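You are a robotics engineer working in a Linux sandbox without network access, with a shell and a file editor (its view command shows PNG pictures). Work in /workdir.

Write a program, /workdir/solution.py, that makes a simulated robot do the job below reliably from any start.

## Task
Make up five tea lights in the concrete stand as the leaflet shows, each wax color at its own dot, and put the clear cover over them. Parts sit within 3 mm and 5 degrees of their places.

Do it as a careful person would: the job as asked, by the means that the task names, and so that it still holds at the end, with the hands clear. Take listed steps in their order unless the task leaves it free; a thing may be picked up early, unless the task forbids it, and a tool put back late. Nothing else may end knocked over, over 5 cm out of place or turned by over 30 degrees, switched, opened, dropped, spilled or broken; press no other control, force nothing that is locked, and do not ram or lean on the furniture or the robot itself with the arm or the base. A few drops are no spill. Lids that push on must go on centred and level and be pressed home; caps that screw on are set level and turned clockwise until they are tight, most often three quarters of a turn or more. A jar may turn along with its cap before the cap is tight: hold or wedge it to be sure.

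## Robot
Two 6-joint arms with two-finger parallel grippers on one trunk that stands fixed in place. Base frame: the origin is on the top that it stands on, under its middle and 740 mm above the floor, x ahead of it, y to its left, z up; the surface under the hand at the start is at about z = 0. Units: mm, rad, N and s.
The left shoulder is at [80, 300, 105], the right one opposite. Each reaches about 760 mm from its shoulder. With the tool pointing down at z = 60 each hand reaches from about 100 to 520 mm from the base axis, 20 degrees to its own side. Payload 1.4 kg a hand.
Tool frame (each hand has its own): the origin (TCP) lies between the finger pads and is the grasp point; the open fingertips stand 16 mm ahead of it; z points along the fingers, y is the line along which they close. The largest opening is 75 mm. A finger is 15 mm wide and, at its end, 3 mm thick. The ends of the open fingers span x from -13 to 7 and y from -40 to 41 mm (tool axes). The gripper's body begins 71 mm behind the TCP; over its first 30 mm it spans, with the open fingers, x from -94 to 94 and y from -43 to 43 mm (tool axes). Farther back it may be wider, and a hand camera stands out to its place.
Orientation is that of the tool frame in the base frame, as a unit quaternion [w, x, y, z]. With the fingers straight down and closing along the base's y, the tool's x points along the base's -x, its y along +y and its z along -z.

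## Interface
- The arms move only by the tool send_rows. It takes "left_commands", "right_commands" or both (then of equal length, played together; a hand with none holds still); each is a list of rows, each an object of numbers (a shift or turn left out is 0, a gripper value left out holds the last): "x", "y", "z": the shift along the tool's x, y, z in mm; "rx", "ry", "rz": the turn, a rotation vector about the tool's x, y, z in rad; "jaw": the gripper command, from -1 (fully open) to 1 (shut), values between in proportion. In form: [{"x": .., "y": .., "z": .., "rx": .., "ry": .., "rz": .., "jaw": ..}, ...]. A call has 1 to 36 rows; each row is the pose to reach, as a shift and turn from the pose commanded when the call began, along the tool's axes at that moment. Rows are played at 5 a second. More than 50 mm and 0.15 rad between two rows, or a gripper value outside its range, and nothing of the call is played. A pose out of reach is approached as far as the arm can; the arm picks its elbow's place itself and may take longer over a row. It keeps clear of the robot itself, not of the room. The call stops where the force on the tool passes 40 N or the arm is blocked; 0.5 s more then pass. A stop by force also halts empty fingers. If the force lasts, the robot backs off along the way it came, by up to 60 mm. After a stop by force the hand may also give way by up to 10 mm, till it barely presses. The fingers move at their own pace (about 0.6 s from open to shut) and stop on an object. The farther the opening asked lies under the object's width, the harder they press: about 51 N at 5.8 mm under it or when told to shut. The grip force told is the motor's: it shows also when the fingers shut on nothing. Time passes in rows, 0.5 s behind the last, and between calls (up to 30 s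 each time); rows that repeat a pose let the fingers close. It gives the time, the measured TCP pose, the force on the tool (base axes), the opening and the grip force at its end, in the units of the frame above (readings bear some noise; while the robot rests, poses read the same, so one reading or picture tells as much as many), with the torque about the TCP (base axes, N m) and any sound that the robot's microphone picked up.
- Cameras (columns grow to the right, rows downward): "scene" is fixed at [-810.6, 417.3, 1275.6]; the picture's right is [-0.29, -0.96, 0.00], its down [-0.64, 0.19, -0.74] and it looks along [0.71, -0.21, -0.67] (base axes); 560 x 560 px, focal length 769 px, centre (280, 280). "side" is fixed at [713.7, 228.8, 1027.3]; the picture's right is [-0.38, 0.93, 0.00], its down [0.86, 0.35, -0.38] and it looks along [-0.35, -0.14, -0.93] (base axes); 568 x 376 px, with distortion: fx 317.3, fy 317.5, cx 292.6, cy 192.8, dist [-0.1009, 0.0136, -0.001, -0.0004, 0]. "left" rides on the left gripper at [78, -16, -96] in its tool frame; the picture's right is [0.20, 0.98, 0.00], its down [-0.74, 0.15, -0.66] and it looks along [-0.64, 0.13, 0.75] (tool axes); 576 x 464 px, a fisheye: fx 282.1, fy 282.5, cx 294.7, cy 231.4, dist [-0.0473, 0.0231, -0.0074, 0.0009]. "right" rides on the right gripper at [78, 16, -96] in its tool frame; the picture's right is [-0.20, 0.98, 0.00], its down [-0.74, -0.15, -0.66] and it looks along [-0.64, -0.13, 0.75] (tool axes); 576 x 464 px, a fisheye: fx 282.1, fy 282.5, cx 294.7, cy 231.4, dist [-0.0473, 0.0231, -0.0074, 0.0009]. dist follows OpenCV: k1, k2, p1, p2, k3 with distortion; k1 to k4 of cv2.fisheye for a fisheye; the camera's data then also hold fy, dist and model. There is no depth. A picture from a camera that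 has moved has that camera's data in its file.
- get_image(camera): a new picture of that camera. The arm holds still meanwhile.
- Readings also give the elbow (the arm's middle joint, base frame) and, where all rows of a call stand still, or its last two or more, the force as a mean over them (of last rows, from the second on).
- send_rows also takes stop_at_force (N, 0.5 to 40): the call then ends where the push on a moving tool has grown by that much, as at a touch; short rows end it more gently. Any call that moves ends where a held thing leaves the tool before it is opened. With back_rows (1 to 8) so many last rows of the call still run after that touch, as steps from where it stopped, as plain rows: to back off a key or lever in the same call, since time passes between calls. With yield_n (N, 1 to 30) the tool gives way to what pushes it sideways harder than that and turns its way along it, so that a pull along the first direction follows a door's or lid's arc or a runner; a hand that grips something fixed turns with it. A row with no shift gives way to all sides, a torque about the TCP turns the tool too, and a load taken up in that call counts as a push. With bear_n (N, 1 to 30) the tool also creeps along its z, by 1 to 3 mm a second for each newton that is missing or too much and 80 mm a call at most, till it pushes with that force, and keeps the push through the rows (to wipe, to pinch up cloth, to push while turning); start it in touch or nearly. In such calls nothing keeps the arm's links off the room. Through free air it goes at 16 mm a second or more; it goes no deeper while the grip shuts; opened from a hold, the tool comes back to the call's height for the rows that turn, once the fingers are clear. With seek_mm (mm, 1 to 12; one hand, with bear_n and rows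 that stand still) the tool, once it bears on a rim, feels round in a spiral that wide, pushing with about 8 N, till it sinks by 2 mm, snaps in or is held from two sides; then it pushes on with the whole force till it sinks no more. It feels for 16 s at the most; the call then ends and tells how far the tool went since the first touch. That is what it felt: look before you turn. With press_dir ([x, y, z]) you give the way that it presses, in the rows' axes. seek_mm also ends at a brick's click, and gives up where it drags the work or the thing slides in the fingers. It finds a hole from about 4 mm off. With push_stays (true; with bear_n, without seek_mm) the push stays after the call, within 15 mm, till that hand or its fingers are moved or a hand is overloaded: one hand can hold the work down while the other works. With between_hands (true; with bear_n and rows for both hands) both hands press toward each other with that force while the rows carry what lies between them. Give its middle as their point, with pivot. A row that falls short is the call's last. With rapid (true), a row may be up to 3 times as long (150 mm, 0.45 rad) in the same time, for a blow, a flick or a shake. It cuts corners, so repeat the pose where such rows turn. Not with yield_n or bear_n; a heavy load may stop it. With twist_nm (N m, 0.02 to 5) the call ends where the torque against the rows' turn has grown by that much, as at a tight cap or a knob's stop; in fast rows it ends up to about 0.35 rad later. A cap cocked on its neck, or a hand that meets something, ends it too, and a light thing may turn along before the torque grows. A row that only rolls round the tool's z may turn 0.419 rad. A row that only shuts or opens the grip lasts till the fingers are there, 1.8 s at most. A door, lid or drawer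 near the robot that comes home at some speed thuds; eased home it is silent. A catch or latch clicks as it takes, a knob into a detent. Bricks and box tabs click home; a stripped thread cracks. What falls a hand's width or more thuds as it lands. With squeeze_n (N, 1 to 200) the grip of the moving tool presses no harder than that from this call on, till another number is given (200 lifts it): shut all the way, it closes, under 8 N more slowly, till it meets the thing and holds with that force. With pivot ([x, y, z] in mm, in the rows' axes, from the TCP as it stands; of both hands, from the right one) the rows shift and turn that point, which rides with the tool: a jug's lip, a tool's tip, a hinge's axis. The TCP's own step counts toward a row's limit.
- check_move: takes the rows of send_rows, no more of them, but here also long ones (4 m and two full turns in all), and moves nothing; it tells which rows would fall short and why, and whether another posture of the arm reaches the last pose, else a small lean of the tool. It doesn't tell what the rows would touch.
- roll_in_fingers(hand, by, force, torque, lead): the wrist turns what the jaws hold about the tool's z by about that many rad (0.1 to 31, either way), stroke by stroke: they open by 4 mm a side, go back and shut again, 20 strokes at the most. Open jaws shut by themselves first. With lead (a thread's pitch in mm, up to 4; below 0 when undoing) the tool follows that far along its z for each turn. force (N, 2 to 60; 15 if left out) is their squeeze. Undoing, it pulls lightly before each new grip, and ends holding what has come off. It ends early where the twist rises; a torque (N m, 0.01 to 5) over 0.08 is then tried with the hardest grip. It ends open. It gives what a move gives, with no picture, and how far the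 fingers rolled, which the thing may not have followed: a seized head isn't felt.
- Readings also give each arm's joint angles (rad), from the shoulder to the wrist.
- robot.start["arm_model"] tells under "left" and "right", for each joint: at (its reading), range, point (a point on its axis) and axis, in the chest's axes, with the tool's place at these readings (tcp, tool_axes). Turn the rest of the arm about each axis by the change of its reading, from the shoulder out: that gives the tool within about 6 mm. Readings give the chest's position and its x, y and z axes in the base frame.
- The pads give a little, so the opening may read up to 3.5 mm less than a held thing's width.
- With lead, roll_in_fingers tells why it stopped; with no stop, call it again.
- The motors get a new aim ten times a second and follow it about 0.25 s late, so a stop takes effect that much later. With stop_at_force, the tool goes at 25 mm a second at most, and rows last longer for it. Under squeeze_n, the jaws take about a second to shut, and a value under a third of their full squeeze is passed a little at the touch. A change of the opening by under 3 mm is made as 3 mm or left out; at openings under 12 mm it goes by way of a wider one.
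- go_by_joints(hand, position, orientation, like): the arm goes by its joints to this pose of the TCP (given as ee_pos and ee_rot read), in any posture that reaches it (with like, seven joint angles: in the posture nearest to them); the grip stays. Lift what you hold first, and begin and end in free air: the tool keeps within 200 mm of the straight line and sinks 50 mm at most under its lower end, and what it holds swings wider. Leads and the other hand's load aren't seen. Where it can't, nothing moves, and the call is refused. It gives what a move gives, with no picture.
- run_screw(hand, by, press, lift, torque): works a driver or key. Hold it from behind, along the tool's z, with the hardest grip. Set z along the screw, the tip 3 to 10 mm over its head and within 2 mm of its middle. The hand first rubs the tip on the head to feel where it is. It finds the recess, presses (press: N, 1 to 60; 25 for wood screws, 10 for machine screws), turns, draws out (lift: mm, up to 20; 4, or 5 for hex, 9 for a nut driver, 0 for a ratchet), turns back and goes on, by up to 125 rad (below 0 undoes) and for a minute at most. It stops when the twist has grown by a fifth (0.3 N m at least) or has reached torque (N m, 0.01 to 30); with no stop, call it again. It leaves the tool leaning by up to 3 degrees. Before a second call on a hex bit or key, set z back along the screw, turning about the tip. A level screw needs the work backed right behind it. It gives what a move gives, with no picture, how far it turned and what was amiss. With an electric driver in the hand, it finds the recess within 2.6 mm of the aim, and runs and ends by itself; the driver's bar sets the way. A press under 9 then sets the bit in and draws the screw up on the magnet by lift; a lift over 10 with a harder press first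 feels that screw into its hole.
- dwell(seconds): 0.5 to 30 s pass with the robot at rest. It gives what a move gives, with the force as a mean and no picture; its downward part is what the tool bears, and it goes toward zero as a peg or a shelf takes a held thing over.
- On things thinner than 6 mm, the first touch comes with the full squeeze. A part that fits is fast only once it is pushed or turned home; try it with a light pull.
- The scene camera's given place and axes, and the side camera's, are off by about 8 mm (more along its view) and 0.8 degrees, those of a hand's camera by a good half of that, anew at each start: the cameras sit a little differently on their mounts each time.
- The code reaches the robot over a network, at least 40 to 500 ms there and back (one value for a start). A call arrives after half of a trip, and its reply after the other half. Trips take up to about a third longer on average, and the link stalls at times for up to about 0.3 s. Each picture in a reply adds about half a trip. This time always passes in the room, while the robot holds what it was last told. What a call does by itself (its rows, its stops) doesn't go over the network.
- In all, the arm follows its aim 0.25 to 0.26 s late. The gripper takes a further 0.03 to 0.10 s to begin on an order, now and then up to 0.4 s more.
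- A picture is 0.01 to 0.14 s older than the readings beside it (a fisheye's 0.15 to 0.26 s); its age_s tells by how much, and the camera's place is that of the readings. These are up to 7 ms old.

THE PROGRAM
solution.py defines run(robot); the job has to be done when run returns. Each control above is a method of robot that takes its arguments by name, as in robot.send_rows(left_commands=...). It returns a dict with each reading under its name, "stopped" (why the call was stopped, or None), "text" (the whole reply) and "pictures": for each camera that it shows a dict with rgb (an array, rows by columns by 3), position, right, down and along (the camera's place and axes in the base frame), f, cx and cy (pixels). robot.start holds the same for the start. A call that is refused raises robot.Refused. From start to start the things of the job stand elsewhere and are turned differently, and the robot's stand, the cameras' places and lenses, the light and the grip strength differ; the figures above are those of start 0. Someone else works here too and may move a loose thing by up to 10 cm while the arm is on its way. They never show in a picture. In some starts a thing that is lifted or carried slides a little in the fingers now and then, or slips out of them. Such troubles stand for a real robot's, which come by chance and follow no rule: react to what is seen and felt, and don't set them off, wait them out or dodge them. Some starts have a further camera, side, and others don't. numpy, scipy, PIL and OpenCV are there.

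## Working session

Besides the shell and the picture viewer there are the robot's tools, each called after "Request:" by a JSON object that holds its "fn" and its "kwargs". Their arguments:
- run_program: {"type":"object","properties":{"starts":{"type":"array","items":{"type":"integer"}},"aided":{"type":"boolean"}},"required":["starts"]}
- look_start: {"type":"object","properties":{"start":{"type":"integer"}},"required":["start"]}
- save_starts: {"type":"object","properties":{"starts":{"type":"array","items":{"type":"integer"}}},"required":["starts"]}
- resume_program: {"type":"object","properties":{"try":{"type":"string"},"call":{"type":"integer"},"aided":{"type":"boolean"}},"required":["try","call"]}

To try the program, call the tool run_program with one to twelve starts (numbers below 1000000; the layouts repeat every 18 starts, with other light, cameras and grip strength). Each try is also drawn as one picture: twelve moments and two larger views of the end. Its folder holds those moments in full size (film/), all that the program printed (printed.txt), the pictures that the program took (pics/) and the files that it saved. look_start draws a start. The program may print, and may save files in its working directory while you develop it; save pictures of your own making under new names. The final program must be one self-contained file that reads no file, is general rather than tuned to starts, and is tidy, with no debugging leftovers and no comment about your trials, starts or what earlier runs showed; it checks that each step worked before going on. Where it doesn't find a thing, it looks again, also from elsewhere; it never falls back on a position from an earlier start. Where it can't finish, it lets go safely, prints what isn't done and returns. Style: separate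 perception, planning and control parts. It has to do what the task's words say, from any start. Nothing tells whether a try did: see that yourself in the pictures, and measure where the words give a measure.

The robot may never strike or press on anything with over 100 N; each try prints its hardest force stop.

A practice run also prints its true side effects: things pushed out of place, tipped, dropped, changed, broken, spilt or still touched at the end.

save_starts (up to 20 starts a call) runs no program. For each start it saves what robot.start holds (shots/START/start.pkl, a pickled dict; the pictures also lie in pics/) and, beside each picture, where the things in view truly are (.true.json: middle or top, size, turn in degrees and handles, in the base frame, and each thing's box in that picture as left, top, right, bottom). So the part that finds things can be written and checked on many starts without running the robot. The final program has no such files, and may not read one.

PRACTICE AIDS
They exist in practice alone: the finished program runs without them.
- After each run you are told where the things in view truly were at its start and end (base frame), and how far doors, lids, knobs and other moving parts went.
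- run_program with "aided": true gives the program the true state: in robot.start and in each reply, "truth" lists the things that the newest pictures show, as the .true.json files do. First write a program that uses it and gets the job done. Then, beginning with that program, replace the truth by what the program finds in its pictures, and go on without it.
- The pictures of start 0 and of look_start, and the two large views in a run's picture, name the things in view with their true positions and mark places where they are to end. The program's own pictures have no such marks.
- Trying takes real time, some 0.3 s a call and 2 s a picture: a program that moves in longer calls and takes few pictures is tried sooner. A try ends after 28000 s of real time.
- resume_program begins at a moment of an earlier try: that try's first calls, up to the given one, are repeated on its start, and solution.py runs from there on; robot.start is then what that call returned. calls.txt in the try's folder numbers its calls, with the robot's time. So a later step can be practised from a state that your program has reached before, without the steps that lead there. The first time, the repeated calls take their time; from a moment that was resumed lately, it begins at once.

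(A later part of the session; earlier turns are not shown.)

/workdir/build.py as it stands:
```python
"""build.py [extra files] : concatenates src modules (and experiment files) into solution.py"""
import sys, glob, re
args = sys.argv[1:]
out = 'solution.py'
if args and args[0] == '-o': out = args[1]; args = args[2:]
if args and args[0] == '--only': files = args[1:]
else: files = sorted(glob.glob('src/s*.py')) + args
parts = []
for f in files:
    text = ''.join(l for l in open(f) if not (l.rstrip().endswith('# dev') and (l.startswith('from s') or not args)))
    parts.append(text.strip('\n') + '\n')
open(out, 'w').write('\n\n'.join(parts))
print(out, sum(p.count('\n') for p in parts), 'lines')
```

Request:
{"fn": "run_program", "kwargs": {"starts": [74,75,81,77,86,88], "aided": true}}

```text
start 74: the program ran to its end; ended at 1475 s after 690 calls; force stops 0; side effects: none; picture: runs/020_start74/film.png
truly, at the start (base frame, mm): concrete tea light stand middle [389.0, 176.0, 9.0], turned -136.0 degrees; tea light cup middle [640.0, 392.0, 11.0], turned -82.0 degrees; tea light cup middle [339.0, 343.0, 11.0], turned 24.0 degrees; tea light cup middle [686.0, 288.0, 11.0], turned -132.0 degrees; tea light cup middle [416.0, 311.0, 11.0], turned -20.0 degrees; tea light cup middle [440.0, 501.0, 11.0], turned -42.0 degrees; tea light wick middle [336.0, 274.0, 16.0], turned 134.0 degrees; tea light wick middle [605.0, 196.0, 16.0], turned 3.0 degrees; tea light wick middle [281.0, 172.0, 16.0], turned 179.0 degrees; tea light wick middle [252.0, 298.0, 16.0], turned 3.0 degrees; tea light wick middle [184.0, 9.0, 16.0], turned -173.0 degrees; pink wax blank middle [217.0, 245.0, 10.0], turned 141.0 degrees; yellow wax blank middle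 [198.0, 86.0, 10.0], turned -162.0 degrees; green wax blank middle [295.0, -76.0, 10.0], turned 136.0 degrees; blue wax blank middle [250.0, -31.0, 10.0], turned 153.0 degrees; purple wax blank middle [168.0, -116.0, 10.0], turned 40.0 degrees
truly, at the end (base frame, mm): concrete tea light stand middle [390.0, 175.0, 9.0], turned -136.0 degrees; tea light cup middle [459.0, 241.0, 21.0], turned -87.0 degrees; tea light cup middle [355.0, 141.0, 21.0], turned -23.0 degrees; tea light cup middle [390.0, 175.0, 21.0], turned -161.0 degrees; tea light cup middle [321.0, 108.0, 21.0], turned -81.0 degrees; tea light cup middle [424.0, 208.0, 21.0], turned -128.0 degrees; tea light wick middle [356.0, 142.0, 28.0], turned 100.0 degrees; tea light wick middle [424.0, 209.0, 28.0], turned -34.0 degrees; tea light wick middle [322.0, 108.0, 28.0], turned 134.0 degrees; tea light wick middle [389.0, 175.0, 28.0], turned -20.0 degrees; pink wax blank middle [458.0, 241.0, 23.0], turned -124.0 degrees; yellow wax blank middle [424.0, 208.0, 23.0], turned -30.0 degrees; green wax blank middle [390.0, 175.0, 23.0], turned 52.0 degrees; blue wax blank middle [355.0, 141.0, 23.0], turned 129.0 degrees; purple wax blank middle [321.0, 108.0, 23.0], turned 124.0 degrees; clear dust cover middle [390.0, 174.0, 29.0], turned -136.0 degrees
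#73 INJ cup 0 2.2 225
#154 INJ cup 2 2.2 135
#200 INJ cup 4 2.2 270
#244 INJ wick 1 3.5 90
#311 The wick isn't seen to sit well in the stand.
#453 INJ wax 2 2.5 135
#474 INJ wax 0 2.5 225
#494 Setback: the cover isn't seen where it was.
#506 Setback: the left arm has no clear way.
#515 Setback: the cover isn't seen where it was.
#536 Setback: the cover isn't seen where it was.
#556 Setback: the cover isn't seen where it was.
#582 INJ cover 2
#601 cover verdict True
#617 probe False 57.4 [0.5, 0.5, 6.6]
#619 The cover isn't seen to sit well in the stand.
#671 cover verdict True
#687 probe False 50.8 [0.4, 1.0, 2.8]
#690 [690 calls 1290s cpu 74s 245MB vm]

start 75: the program ran to its end; ended at 1004 s after 536 calls; force stops 0; side effects: none; picture: runs/020_start75/film.png
truly, at the start (base frame, mm): concrete tea light stand middle [303.0, 215.0, 9.0], turned -87.0 degrees; tea light cup middle [176.0, 373.0, 11.0], turned 171.0 degrees; tea light cup middle [249.0, 660.0, 11.0], turned 48.0 degrees; tea light cup middle [432.0, 590.0, 11.0], turned 119.0 degrees; tea light cup middle [200.0, 79.0, 11.0], turned 174.0 degrees; tea light cup middle [322.0, 436.0, 11.0], turned -116.0 degrees; tea light wick middle [145.0, 92.0, 16.0], turned -35.0 degrees; tea light wick middle [403.0, 164.0, 16.0], turned 4.0 degrees; tea light wick middle [367.0, 30.0, 16.0], turned 141.0 degrees; tea light wick middle [214.0, 32.0, 16.0], turned 56.0 degrees; tea light wick middle [178.0, 305.0, 16.0], turned 143.0 degrees; pink wax blank middle [514.0, -8.0, 10.0], turned -80.0 degrees; yellow wax blank middle [462.0, -215.0, 10.0], turned -107.0 degrees; green wax blank middle [271.0, 39.0, 10.0], turned -77.0 degrees; blue wax blank middle [162.0, -23.0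, 10.0], turned -72.0 degrees; purple wax blank middle [522.0, 214.0, 10.0], turned -91.0 degrees
truly, at the end (base frame, mm): concrete tea light stand middle [302.0, 216.0, 9.0], turned -87.0 degrees; tea light cup middle [305.0, 168.0, 21.0], turned 75.0 degrees; tea light cup middle [297.0, 312.0, 21.0], turned -80.0 degrees; tea light cup middle [300.0, 264.0, 21.0], turned -28.0 degrees; tea light cup middle [308.0, 121.0, 21.0], turned -170.0 degrees; tea light cup middle [302.0, 217.0, 21.0], turned -153.0 degrees; tea light wick middle [302.0, 216.0, 28.0], turned 2.0 degrees; tea light wick middle [300.0, 264.0, 28.0], turned 101.0 degrees; tea light wick middle [296.0, 311.0, 28.0], turned 100.0 degrees; pink wax blank middle [296.0, 311.0, 23.0], turned -68.0 degrees; yellow wax blank middle [299.0, 265.0, 23.0], turned -43.0 degrees; green wax blank middle [302.0, 217.0, 23.0], turned -65.0 degrees; blue wax blank middle [304.0, 168.0, 23.0], turned -36.0 degrees; purple wax blank middle [308.0, 122.0, 23.0], turned 0.0 degrees; clear dust cover middle [303.0, 217.0, 29.0], turned 93.0 degrees
#57 INJ cup 0 2.2 180
#97 INJ cup 2 2.2 135
#139 INJ cup 4 2.2 270
#177 INJ wick 1 3.5 135
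#196 The wick isn't seen to sit well in the stand.
#358 INJ wax 4 2.5 270
#400 INJ wax 3 2.5 135
#425 INJ cover 2
#451 cover verdict False
#467 probe False 55.6 [-0.9, -0.3, 6.0]
#469 The cover isn't seen to sit well in the stand.
#517 cover verdict True
#533 probe False 50.1 [1.4, -0.5, 3.1]
#536 [536 calls 976s cpu 60s 596MB vm]

start 81: the program ran to its end; ended at 1068 s after 592 calls; force stops 0; side effects: none; picture: runs/020_start81/film.png
truly, at the start (base frame, mm): concrete tea light stand middle [425.0, 179.0, 9.0], turned -137.0 degrees; tea light cup middle [305.0, 317.0, 11.0], turned -132.0 degrees; tea light cup middle [667.0, 403.0, 11.0], turned 108.0 degrees; tea light cup middle [383.0, 404.0, 11.0], turned 58.0 degrees; tea light cup middle [403.0, 312.0, 11.0], turned 140.0 degrees; tea light cup middle [578.0, 311.0, 11.0], turned 83.0 degrees; tea light wick middle [533.0, 518.0, 16.0], turned -163.0 degrees; tea light wick middle [260.0, 166.0, 16.0], turned 72.0 degrees; tea light wick middle [209.0, 173.0, 16.0], turned 31.0 degrees; tea light wick middle [232.0, 214.0, 16.0], turned 2.0 degrees; tea light wick middle [327.0, -21.0, 16.0], turned -122.0 degrees; pink wax blank middle [232.0, -18.0, 10.0], turned -88.0 degrees; yellow wax blank middle [80.0, -83.0, 10.0], turned 172.0 degrees; green wax blank middle [275.0, -101.0, 10.0], turned -84.0 degrees; blue wax blank middle [323.0, -226.0, 10.0], turned -175.0 degrees; purple wax blank middle [349.0, 245.0, 10.0], turned 55.0 degrees
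truly, at the end (base frame, mm): concrete tea light stand middle [425.0, 179.0, 9.0], turned -136.0 degrees; tea light cup middle [390.0, 146.0, 21.0], turned -175.0 degrees; tea light cup middle [495.0, 245.0, 21.0], turned 157.0 degrees; tea light cup middle [460.0, 212.0, 21.0], turned -41.0 degrees; tea light cup middle [356.0, 113.0, 21.0], turned 77.0 degrees; tea light cup middle [425.0, 179.0, 21.0], turned -46.0 degrees; tea light wick middle [355.0, 113.0, 28.0], turned 48.0 degrees; tea light wick middle [425.0, 179.0, 28.0], turned 55.0 degrees; tea light wick middle [390.0, 145.0, 28.0], turned -18.0 degrees; tea light wick middle [460.0, 212.0, 28.0], turned -91.0 degrees; pink wax blank middle [495.0, 246.0, 23.0], turned 56.0 degrees; yellow wax blank middle [460.0, 212.0, 23.0], turned 6.0 degrees; green wax blank middle [425.0, 178.0, 23.0], turned 169.0 degrees; blue wax blank middle [390.0, 146.0, 23.0], turned -111.0 degrees; purple wax blank middle [355.0, 113.0, 23.0], turned -16.0 degrees; clear dust cover middle [431.0, 185.0, 34.0], turned -136.0 degrees
#55 INJ cup 0 2.2 90
#97 INJ cup 2 2.2 180
#160 INJ cup 4 2.2 45
#211 INJ wick 1 3.5 225
#362 INJ wax 1 2.5 135
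#381 The wax isn't seen to sit well in the stand.
#431 INJ wax 3 2.5 270
#460 INJ cover 1
#480 cover verdict False
#496 probe False 60.0 [-2.4, 1.4, 5.9]
#498 The cover isn't seen to sit well in the stand.
#524 Setback: the cover isn't seen where it was.
#573 cover verdict False
#589 probe False 58.6 [-0.7, -2.2, 1.5]
#592 [592 calls 1038s cpu 59s 297MB vm]

start 77: the program ran to its end; ended at 903 s after 508 calls; force stops 0; side effects: none; picture: runs/020_start77/film.png
truly, at the start (base frame, mm): concrete tea light stand middle [316.0, 163.0, 9.0], turned 48.0 degrees; tea light cup middle [640.0, 247.0, 11.0], turned 89.0 degrees; tea light cup middle [350.0, 343.0, 11.0], turned -108.0 degrees; tea light cup middle [401.0, 389.0, 11.0], turned 49.0 degrees; tea light cup middle [491.0, 445.0, 11.0], turned 166.0 degrees; tea light cup middle [552.0, 297.0, 11.0], turned 179.0 degrees; tea light wick middle [458.0, 100.0, 16.0], turned 99.0 degrees; tea light wick middle [295.0, 252.0, 16.0], turned -40.0 degrees; tea light wick middle [38.0, 137.0, 16.0], turned -12.0 degrees; tea light wick middle [111.0, -17.0, 16.0], turned 39.0 degrees; tea light wick middle [167.0, 3.0, 16.0], turned 154.0 degrees; pink wax blank middle [228.0, 256.0, 10.0], turned 148.0 degrees; yellow wax blank middle [126.0, 126.0, 10.0], turned 127.0 degrees; green wax blank middle [243.0, -91.0, 10.0], turned -142.0 degrees; blue wax blank middle [209.0, -33.0, 10.0], turned -95.0 degrees; purple wax blank middle [151.0, 50.0, 10.0], turned -53.0 degrees
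truly, at the end (base frame, mm): concrete tea light stand middle [316.0, 163.0, 9.0], turned 48.0 degrees; tea light cup middle [380.0, 233.0, 21.0], turned 77.0 degrees; tea light cup middle [252.0, 92.0, 21.0], turned -173.0 degrees; tea light cup middle [283.0, 127.0, 21.0], turned -11.0 degrees; tea light cup middle [348.0, 198.0, 21.0], turned 142.0 degrees; tea light cup middle [315.0, 163.0, 21.0], turned 70.0 degrees; tea light wick middle [282.0, 127.0, 28.0], turned 19.0 degrees; tea light wick middle [251.0, 92.0, 28.0], turned -78.0 degrees; pink wax blank middle [251.0, 91.0, 23.0], turned 77.0 degrees; yellow wax blank middle [283.0, 127.0, 23.0], turned 115.0 degrees; green wax blank middle [316.0, 162.0, 23.0], turned 96.0 degrees; blue wax blank middle [347.0, 197.0, 23.0], turned 1.0 degrees; purple wax blank middle [380.0, 234.0, 23.0], turned 114.0 degrees; clear dust cover middle [316.0, 162.0, 29.0], turned -133.0 degrees; leaflet middle [516.0, -21.0, 133.0], turned -135.0 degrees
#53 INJ cup 0 2.2 45
#101 INJ cup 2 2.2 315
#115 Setback: the cup isn't seen where it was.
#158 INJ cup 4 2.2 0
#199 INJ wick 1 3.5 45
#348 INJ wax 3 2.5 135
#371 INJ wax 2 2.5 315
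#396 INJ cover 2
#420 cover verdict False
#436 probe False 55.1 [1.2, -0.3, 7.6]
#438 The cover isn't seen to sit well in the stand.
#489 cover verdict False
#505 probe False 49.8 [1.8, 0.5, 4.1]
#508 [508 calls 864s cpu 56s 397MB vm]

start 86: the program ran to its end; ended at 1093 s after 575 calls; force stops 0; side effects: none; picture: runs/020_start86/film.png
truly, at the start (base frame, mm): concrete tea light stand middle [370.0, 199.0, 9.0], turned -135.0 degrees; tea light cup middle [319.0, 299.0, 11.0], turned 84.0 degrees; tea light cup middle [571.0, 388.0, 11.0], turned 176.0 degrees; tea light cup middle [608.0, 589.0, 11.0], turned 25.0 degrees; tea light cup middle [467.0, 423.0, 11.0], turned 75.0 degrees; tea light cup middle [636.0, 332.0, 11.0], turned -39.0 degrees; tea light wick middle [152.0, 39.0, 16.0], turned -23.0 degrees; tea light wick middle [703.0, 349.0, 16.0], turned 180.0 degrees; tea light wick middle [615.0, 167.0, 16.0], turned -135.0 degrees; tea light wick middle [181.0, 118.0, 16.0], turned -109.0 degrees; tea light wick middle [227.0, 174.0, 16.0], turned 162.0 degrees; pink wax blank middle [221.0, 5.0, 10.0], turned -180.0 degrees; yellow wax blank middle [425.0, -12.0, 10.0], turned 152.0 degrees; green wax blank middle [269.0, 60.0, 10.0], turned -73.0 degrees; blue wax blank middle [310.0, -141.0, 10.0], turned 28.0 degrees; purple wax blank middle [533.0, 99.0, 10.0], turned 119.0 degrees
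truly, at the end (base frame, mm): concrete tea light stand middle [368.0, 200.0, 9.0], turned -135.0 degrees; tea light cup middle [300.0, 133.0, 21.0], turned 32.0 degrees; tea light cup middle [368.0, 200.0, 21.0], turned 42.0 degrees; tea light cup middle [436.0, 268.0, 21.0], turned -38.0 degrees; tea light cup middle [334.0, 166.0, 21.0], turned 20.0 degrees; tea light cup middle [402.0, 235.0, 21.0], turned -67.0 degrees; tea light wick middle [368.0, 201.0, 28.0], turned -149.0 degrees; tea light wick middle [333.0, 167.0, 28.0], turned -90.0 degrees; tea light wick middle [301.0, 133.0, 28.0], turned 137.0 degrees; pink wax blank middle [436.0, 268.0, 23.0], turned -34.0 degrees; yellow wax blank middle [402.0, 234.0, 23.0], turned 22.0 degrees; green wax blank middle [368.0, 200.0, 23.0], turned -110.0 degrees; blue wax blank middle [333.0, 167.0, 23.0], turned -108.0 degrees; purple wax blank middle [301.0, 132.0, 23.0], turned 179.0 degrees; clear dust cover middle [368.0, 200.0, 29.0], turned -135.0 degrees
#59 INJ cup 0 2.2 90
#100 INJ cup 2 2.2 90
#157 INJ cup 4 2.2 135
#197 INJ wick 1 3.5 135
#222 Setback: the wick has slid in the fingers.
#241 The wick isn't seen to sit well in the stand.
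#412 INJ wax 4 2.5 135
#439 INJ wax 1 2.5 45
#464 INJ cover 3
#488 cover verdict False
#504 probe False 51.0 [-1.6, 0.0, 2.4]
#506 The cover isn't seen to sit well in the stand.
#556 cover verdict True
#572 probe False 50.8 [-1.0, 0.3, 3.1]
#575 [575 calls 1054s cpu 66s 305MB vm]

start 88: the program ran to its end; ended at 1139 s after 558 calls; force stops 0; side effects: none; picture: runs/020_start88/film.png
truly, at the start (base frame, mm): concrete tea light stand middle [349.0, -17.0, 9.0], turned -94.0 degrees; tea light cup middle [321.0, 322.0, 11.0], turned -106.0 degrees; tea light cup middle [297.0, 159.0, 11.0], turned 172.0 degrees; tea light cup middle [391.0, 314.0, 11.0], turned -146.0 degrees; tea light cup middle [87.0, 108.0, 11.0], turned -19.0 degrees; tea light cup middle [154.0, 43.0, 11.0], turned 89.0 degrees; tea light wick middle [448.0, -126.0, 16.0], turned -113.0 degrees; tea light wick middle [192.0, 330.0, 16.0], turned -115.0 degrees; tea light wick middle [276.0, 73.0, 16.0], turned 60.0 degrees; tea light wick middle [510.0, -107.0, 16.0], turned -141.0 degrees; tea light wick middle [167.0, -68.0, 16.0], turned 145.0 degrees; pink wax blank middle [363.0, -247.0, 10.0], turned -93.0 degrees; yellow wax blank middle [540.0, -257.0, 10.0], turned -31.0 degrees; green wax blank middle [118.0, -34.0, 10.0], turned -1.0 degrees; blue wax blank middle [435.0, -285.0, 10.0], turned 29.0 degrees; purple wax blank middle [288.0, -276.0, 10.0], turned -119.0 degrees
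truly, at the end (base frame, mm): concrete tea light stand middle [348.0, -17.0, 9.0], turned -94.0 degrees; tea light cup middle [355.0, 79.0, 21.0], turned -136.0 degrees; tea light cup middle [340.0, -112.0, 21.0], turned -133.0 degrees; tea light cup middle [351.0, 31.0, 21.0], turned 176.0 degrees; tea light cup middle [348.0, -17.0, 21.0], turned -1.0 degrees; tea light cup middle [344.0, -64.0, 21.0], turned 75.0 degrees; tea light wick middle [343.0, -65.0, 28.0], turned -42.0 degrees; tea light wick middle [354.0, 79.0, 28.0], turned -152.0 degrees; tea light wick middle [340.0, -112.0, 28.0], turned 83.0 degrees; tea light wick middle [348.0, -17.0, 28.0], turned -69.0 degrees; tea light wick middle [352.0, 30.0, 28.0], turned -145.0 degrees; pink wax blank middle [355.0, 79.0, 23.0], turned 66.0 degrees; yellow wax blank middle [352.0, 30.0, 23.0], turned -147.0 degrees; green wax blank middle [348.0, -17.0, 23.0], turned -61.0 degrees; blue wax blank middle [344.0, -64.0, 23.0], turned 64.0 degrees; purple wax blank middle [340.0, -112.0, 23.0], turned -156.0 degrees
#60 INJ cup 0 2.2 225
#111 INJ cup 2 2.2 135
#121 Setback: the cup has slid in the fingers.
#165 INJ cup 4 2.2 270
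#204 INJ wick 1 3.5 90
#225 The wick isn't seen to sit well in the stand.
#400 INJ wax 1 2.5 90
#421 INJ wax 3 2.5 180
#448 INJ cover 2
#470 cover verdict False
#486 probe True 49.9 [1.6, -1.2, 2.8]
#488 The cover isn't seen to sit well in the stand.
#539 cover verdict False
#555 probe True 49.5 [-1.8, 2.0, 0.3]
#558 [558 calls 1021s cpu 56s 595MB vm]
```

```bash
cd /workdir && mkdir -p bak/c10 && cp -r src exp bak/c10/ && python3 build.py exp/dev.py && wc -l src/*.py exp/*.py && cat src/s9_job.py
```

```text
solution.py 2337 lines
   320 src/s1_geometry.py
   161 src/s2_pictures.py
   207 src/s3_edges.py
   147 src/s3_find.py
   188 src/s4_estimate.py
   360 src/s5_scene.py
    40 src/s5_sight.py
   164 src/s6_planning.py
   209 src/s6_transfers.py
   124 src/s7_control.py
   255 src/s8_hand.py
   138 src/s9_job.py
    35 exp/dev.py
    29 exp/e1.py
    25 exp/e10.py
    20 exp/e2.py
    33 exp/e3.py
    28 exp/e4.py
    21 exp/e5.py
    24 exp/e9.py
    35 exp/inj.py
    52 exp/mini.py
    13 exp/rec.py
  2628 total
from s8_hand import *  # dev
# ======================================================================================
# The job
# ======================================================================================

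PATIENCE = 12  # setbacks that each stage of the job may have
RETAKES = 2  # how often a part that sits badly is taken out of the stand again


class Job:
    def __init__(self, robot):
        start = robot.start
        estimate = Estimate({hand: read_pose(start, hand) for hand in HANDS},
                            {hand: Camera(start["pictures"][hand]) for hand in HANDS})
        self.scene = Scene(start, estimate)
        self.hands = {hand: Hand(robot, hand, self.scene) for hand in HANDS}
        self.tries = Counter()
        self.unsure = set()  # kinds and pockets of the parts that were left in the stand but not seen to sit well

    def hand(self, name):
        """A hand to work with, with the other one out of its way."""
        self.hands[other(name)].park()
        return self.hands[name]

    def survey(self, interest, count):
        """Looks over the cells of interest with the cameras of the hands."""
        shots = []
        for name, poses in viewpoints(self.scene, HANDS, interest * self.scene.table, count).items():
            for pose in poses:
                hand = self.hands[name]
                try:
                    self.hand(name).go(pose, None if hand.load else FULL_OPENING)
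                except Setback:
                    continue
                shots.append(hand.shoot())
                if hand.load:
                    hand.load.hide(shots[-1].view)
        self.scene.survey(shots)

    def find(self, kinds):
        """Searches for what the map lacks of some kinds: where it was missed, then all over the table."""
        scene = self.scene
        for near, count in ((140.0, 4), (200.0, 6), (None, 22), (None, 12), (None, 12)):
            lacking = [kind for kind in kinds if scene.lacking(kind) > 0]
            missed = [thing for thing in scene.things if thing.kind in lacking and thing.misses >= GONE]
            if lacking and near is None:
                self.survey(0.4**scene.looks, count)
            elif missed:
                self.survey(np.any([norm(CELLS - thing.place) < near for thing in missed], 0) * 1.0, count)

    def fetch(self, kind):
        """Picks up the next part of a kind. Returns the hand, and the spot where it has to change its hold."""
        scene = self.scene
        self.find(["stand", kind])
        stand = scene.one("stand")
        choices = [(thing, pocket) for thing in scene.of_kind(kind) if stand for pocket in scene.pockets_for(thing)]
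        if not choices:
            raise Setback(f"the next {kind} or its place isn't found")
        thing, pocket = min(choices, key=lambda choice: (self.tries[choice[0]] // 2, norm(choice[0].place - stand.place)))
        self.tries[thing] += 1
        transfer = plan_cover(scene, thing) if kind == "cover" else plan_transfer(scene, thing, pocket)
        if transfer is None:
            self.survey((norm(CELLS - thing.place) < 80.0) * 1.0, 2)
            raise Setback(f"a {kind} is out of reach")
        hand = self.hand(transfer.hand)
        thing.tried.append((transfer.hand, transfer.hold))
        (hand.pick_cover if kind == "cover" else hand.pick)(thing, transfer.hold)
        return hand, transfer.spot

    def deliver(self, hand):
        """Puts a hand's load in its place. It stays in the hand if it can't get there or doesn't sit well."""
        scene, kind = self.scene, hand.load.kind
        self.find(["stand"])
        for pocket in scene.pockets_for(scene.carried) if scene.one("stand") else []:
            yaw = plan_put(scene, hand.name, hand.held.inverse(), pocket)
            if yaw is not None:
                self.hand(hand.name)
                hand.put_cover(yaw) if pocket == ON_TOP else hand.put_in(pocket, yaw)
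                self.tries[kind, pocket] += 1
                self.unsure.add((kind, pocket))
                if hand.leave(pocket, self.tries[kind, pocket] <= RETAKES) or hand.load:
                    self.unsure.remove((kind, pocket))
                return

    def set_down(self, hand, spot=None):
        self.hand(hand.name).put_down(plan_set_down(self.scene, hand.name, hand.held.inverse(), spot))

    def advance(self, kind):
        """Moves one part of a kind on: into its place, or to where it can be taken better."""
        hand, spot = next((hand for hand in self.hands.values() if hand.load), None), None
        if hand is None:
            hand, spot = self.fetch(kind)
        else:
            self.tries[hand.load] += 1
        if spot is None and self.tries[hand.load] <= 2:
            self.deliver(hand)
        if hand.load:
            self.set_down(hand, spot)

    def persist(self, step, done, patience):
        """Repeats a step till something is done, recovering from setbacks. Returns whether it got done."""
        setbacks, upset = 0, False
        for _ in range(4 * patience):
            try:
                for hand in self.hands.values() if upset else ():
                    hand.recover()
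                upset = False
                if done() or setbacks > patience:
                    break
                step()
            except Setback as setback:
                print(f"Setback: {setback}.")
                setbacks, upset = setbacks + 1, True
        return done()

    def clear_hands(self):
        for hand in sorted(self.hands.values(), key=lambda hand: (not hand.load, hand.parked)):
            if hand.load:
                self.set_down(hand)
            hand.park()

    def run(self):
        scene = self.scene
        self.find(list(HEIGHT))
        for kind in (*LAYERS, "cover"):
            if not self.persist(lambda: self.advance(kind), lambda: not scene.pockets_without(kind), PATIENCE):
                break
        if not self.persist(self.clear_hands, lambda: all(hand.parked and not hand.load for hand in self.hands.values()), 3):
            print("Not done: the hands aren't back at rest.")
        for kind in (*LAYERS, "cover"):
            if scene.pockets_without(kind):
                print(f"Not done: {len(scene.pockets_without(kind))} x {kind} isn't in place.")
        for kind, pocket in self.unsure:
            print(f"Not confirmed: the {kind} at place {pocket} of the stand.")


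def run(robot):
    Job(robot).run()
```

```bash
cd /workdir && cat src/s8_hand.py
```

```text
from s7_control import *  # dev
# ======================================================================================
# Control, part 2: one hand's skills, each checked by its camera
# ======================================================================================

TRAVEL_HEIGHT = 50.0  # nothing on the table stands this tall
SQUEEZE = {"cup": 8.0, "wick": 8.0, "wax": 8.0, "cover": 14.0}
HELD_OPENING = {"cup": (1.5, 8.0), "wick": (0.6, 3.5), "wax": (33.0, 37.5), "cover": (54.0, 60.0)}

PART_VIEWS = [(0.0, 0.0, 0.0), (-12.0, -15.0, 8.0), (-12.0, 15.0, 8.0)]  # shifts of the hand: ahead, to its left, up
COVER_VIEWS = [(-85.0, -45.0, 25.0), (-85.0, 45.0, 25.0)]


class Hand:
    """Takes an arm to places, and picks and puts parts with it."""

    def __init__(self, robot, name, scene):
        self.robot, self.name, self.scene = robot, name, scene
        self.arm = Arm(robot, name, scene.estimate)
        self.load = None
        self.parked = False

    @property
    def held(self):
        """The pose of the load's foot in the tool frame."""
        return self.scene.estimate.seat(self.name) @ self.load.seen

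    def carrying(self, pose):
        """The tool pose that has the load's foot at a pose."""
        return pose @ self.held.inverse()

    def space(self, opening=None):
        load = load_spheres(self.load.kind, self.held) if self.load else None
        return Space(self.scene, self.name, self.arm.opening if opening is None else opening, load)

    # ---- moving

    def go(self, pose, opening=None):
        space = self.space(opening)
        way = route(space, self.arm.tool, leant(space, pose))
        if way is None:
            raise Setback(f"the {self.name} arm has no clear way")
        self.parked = False
        self.arm.travel(way, opening)

    def park(self):
        if not self.parked:
            self.go(rest_pose(self.scene.leaflet, self.name))
            self.parked = True

    def withdraw(self):
        """Draws the fingers back and up, or their load straight up, above all things."""
        space, start = self.space(), self.arm.tool
        height = TRAVEL_HEIGHT + 3.0 - ((start @ self.held).p if self.load else start([0.0, 0.0, FINGERTIP]))[2]
        rises = np.linspace(0.0, height, int(height / 13.0) + 2)[1:] if height > 4.0 else []
        if len(rises):
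            self.arm.travel([leant(space, start.shifted(rise * UP) if self.load else backed_off(start, rise)) for rise in rises])

    # ---- looking

    def shoot(self):
        picture = self.robot.get_image(camera=self.name)["pictures"][self.name]
        return self.scene.shot(self.name, picture, self.arm.opening)

    def look(self):
        """Takes a picture into the map. Returns the things that it shows at their places."""
        shot = self.shoot()
        if self.load:
            self.load.follow(shot.view, self.scene.estimate.seat(self.name))
            self.load.hide(shot.view)
        return {thing for thing, verdict in self.scene.observe(shot).items() if verdict == FOUND}

    def sight(self, thing):
        """Looks for a thing at its place on the map; the stand may also show by the parts in it."""
        marks = {thing, *self.scene.seated} if thing.kind == "stand" else {thing}
        hold = self.load and self.load.seen
        if not (marks & self.look() or marks & self.look()):
            thing.misses = GONE
        if thing.misses >= GONE:
            raise Setback(f"the {thing.kind} isn't seen where it was")
        if self.load and self.load.seen is not hold:
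            raise Setback(f"the {self.load.kind} has slid in the fingers")

    def line_up(self, thing, goal, within, sideways=True):
        """Corrects the hand till its camera shows it at goal(), a pose that goes by the thing."""
        for attempt in range(5):
            if not self.arm.glide(leant(self.space(), goal()), sideways or attempt > 0):
                raise Setback(f"the {self.name} hand met something on its way down")
            self.sight(thing)
            if norm((self.arm.tool.p - goal().p) * [1.0, 1.0, 0.6]) < within * (1.0 + 0.2 * attempt):
                return

    # ---- picking

    def approach(self, thing, hold):
        """Brings the open fingers round a part on the table, or in the stand."""
        mark = thing.stand or thing
        tips = hold([0.0, 0.0, FINGERTIP])[2] - abs(hold.R[2, 1]) * OPEN_FOR[thing.kind] / 2

        def above(distance):
            return backed_off(hold.shifted(thing.place), distance)

        self.go(above(TRAVEL_HEIGHT - tips), OPEN_FOR[thing.kind])
        self.sight(mark)
        self.line_up(mark, lambda: above(HEIGHT[thing.kind] + 5.0 - tips), 2.0)
        self.line_up(mark, lambda: above(0.0), 1.2, sideways=False)

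    def grasp(self, kind):
        least, most = HELD_OPENING[kind]
        if not least < self.arm.grip(0.0, SQUEEZE[kind], rows=6) < most:
            raise Setback(f"the fingers didn't close on the {kind}")

    def take_up(self, thing, pose):
        self.scene.take(thing)
        self.load = Load(thing.kind, self.scene.estimate.camera(self.name).pose.inverse() @ pose)
        self.withdraw()
        self.look()

    def pick(self, thing, hold):
        """Takes a round part from the table and lifts it."""
        if abs(hold.R[2, 1]) > 0.1:
            return self.pick_far(thing, hold)
        self.approach(thing, hold)
        self.grasp(thing.kind)
        self.scene.estimate.loosen(thing, 2.0)
        self.sight(thing)
        self.take_up(thing, on_table(*thing.place[:2]))

    def pick_far(self, cup, hold):
        """Tips a cup toward the robot with one finger on its rim, till its wall lies between the pads, and lifts it."""
        self.approach(cup, hold)
        start, pull = hold.shifted(cup.place), tipping_pull(hold)
        self.scene.estimate.loosen(cup, 6.0)
        self.arm.travel([start.shifted(max(share, 0.0) * pull - min(1.0 + share, 1.0) * TIPPING_DIP * UP)
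                         for share in np.linspace(-0.5, 1.0, 13)])
        self.grasp("cup")
        foot = [-2.0, np.sign(hold.R[2, 1]) * WALL, FINGERTIP - 7.0 + HEIGHT["cup"]]
        self.take_up(cup, self.arm.tool @ Pose(foot, tool_axes(0.0)))
        self.load.seen = self.load.fit(self.shoot().view, self.scene.estimate.seat(self.name), 6.0, 4.0).pose

    def pick_cover(self, cover, hold):
        """Measures the cover from beyond its corners, where its edges show, and lifts it."""
        hold, seen = on_table(0.0, 0.0, -cover.pose.yaw) @ hold, set()
        for side in (-45.0, 45.0):
            self.go(cover.pose @ hold.shifted(turn(2, facing(hold)) @ [-85.0, side, 45.0]), FULL_OPENING)
            self.arm.glide(self.arm.tool)
            seen |= self.look()
        self.go(cover.pose @ Pose(30.0 * UP) @ hold)
        self.arm.glide(leant(self.space(), cover.pose @ Pose(24.0 * UP) @ hold))
        self.look()
        if cover not in seen or cover.misses:
            cover.misses = GONE
            raise Setback("the cover isn't seen where it was")
        self.arm.glide(cover.pose @ hold)
        self.look()
        self.grasp("cover")
        tool = self.arm.tool
        middle = cover.place + tool.R[:, 1] * ((at_height(tool.p, 0.0) - cover.place) @ tool.R[:, 1])
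        self.take_up(cover, on_table(*middle[:2], cover.pose.yaw + wrap(facing(tool) - cover.pose.yaw, np.pi)))

    # ---- putting

    def release(self, opening):
        self.arm.grip(opening)
        self.load = None

    def put_down(self, pose):
        """Stands the load on the table."""
        thing = self.scene.carried
        self.go(self.carrying(pose.shifted(TRAVEL_HEIGHT * UP)))
        self.look()
        if self.scene.room(pose.p) < RADIUS.get(thing.kind, OUTLINE[1]):
            raise Setback(f"the spot for the {thing.kind} is taken")
        self.arm.glide(self.carrying(pose.shifted(8.0 * UP)))
        self.arm.glide(self.carrying(pose.shifted(0.5 * UP)), sideways=False)
        self.release(OPEN_FOR[thing.kind])
        self.scene.put(pose)
        self.withdraw()
        self.look()

    def put_in(self, pocket, yaw):
        """Lowers a round load into a pocket of the stand."""
        scene, kind, stand = self.scene, self.load.kind, self.scene.one("stand")

        def over(height):
            return self.carrying(Pose(scene.pocket(pocket) + height * UP, turn(2, yaw)))

        self.go(over(CARRY_HEIGHT[kind]))
        self.sight(stand)
        self.line_up(stand, lambda: over(AIM_HEIGHT[kind]), 0.8)
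        lowest = RELEASE_HEIGHT[kind]
        if kind == "wax":
            lowest = max(lowest, FLOOR + HEIGHT["cup"] + 2.0 - over(0.0)([[-7.5, 0.0, 14.7], [4.9, 0.0, 16.7]])[:, 2].min())
        self.line_up(stand, lambda: over(lowest), 0.7 if kind == "wick" else 2.0, sideways=False)

    def put_cover(self, yaw):
        """Hooks one corner of the cover over the stand's block, draws it snug and lets the cover down level."""
        stand = self.scene.one("stand")

        def over(height, aside=0.0, tilt=0.0):
            frame = on_table(*stand.place[:2], yaw + wrap(stand.pose.yaw - yaw, np.pi))
            return self.carrying(frame @ Pose((aside, aside, height), turn(0, -tilt)))

        self.go(over(CARRY_HEIGHT["cover"]))
        self.sight(stand)
        self.line_up(stand, lambda: over(CARRY_HEIGHT["cover"] - 4.0), 1.5)
        self.line_up(stand, lambda: over(AIM_HEIGHT["cover"], 2.0, 0.07), 1.0)
        self.arm.glide(over(13.0, 2.0, 0.07), sideways=False)
        self.look()
        self.arm.glide(over(12.0, -1.5, 0.07))
        self.look()
        self.arm.glide(over(7.0, -1.0))
        self.look()

    def sits_well(self, part, pocket):
        """Whether the camera shows a part seated at its place, from above it or from either side behind."""
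        start = self.arm.tool
        for shift in COVER_VIEWS if part.kind == "cover" else PART_VIEWS:
            if any(shift):
                with suppress(Setback):
                    self.go(start.shifted(turn(2, facing(start)) @ shift), FULL_OPENING)
                    self.arm.glide(self.arm.tool)
            if part in self.look() and self.scene.one("stand") and norm((part.place - self.scene.middle(pocket))[:2]) < 2.8:
                return True
        return False

    def leave(self, pocket, may_retake):
        """Lets go of the load in its place. Returns whether it sits well; if not, it may be taken out again."""
        load, thing, tool = self.load, self.scene.carried, self.arm.tool
        self.release(RELEASE_TO[load.kind])
        part = self.scene.seat(pocket)
        hold = tool.shifted(UP - part.place)
        self.withdraw()
        if self.sits_well(part, pocket):
            return True
        print(f"The {part.kind} isn't seen to sit well in the stand.")
        if may_retake:
            self.approach(part, hold)
            self.grasp(part.kind)
            self.load = load
            self.scene.unseat(pocket, thing)
            self.withdraw()
        return False

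    def recover(self):
        """After a setback: lets go of what hasn't been lifted, gives up a load that is lost, and gets clear."""
        if self.load:
            least, most = HELD_OPENING[self.load.kind]
            if not least < self.arm.grip(None) < most:
                thing = self.scene.carried
                self.scene.put((self.arm.tool @ self.held))
                thing.misses, self.load = GONE, None
        elif self.arm.tool.p[2] < TRAVEL_HEIGHT + FINGERTIP:
            self.arm.grip(min(self.arm.opening + 12.0, FULL_OPENING) if self.arm.gripping else None)
        self.withdraw()
```

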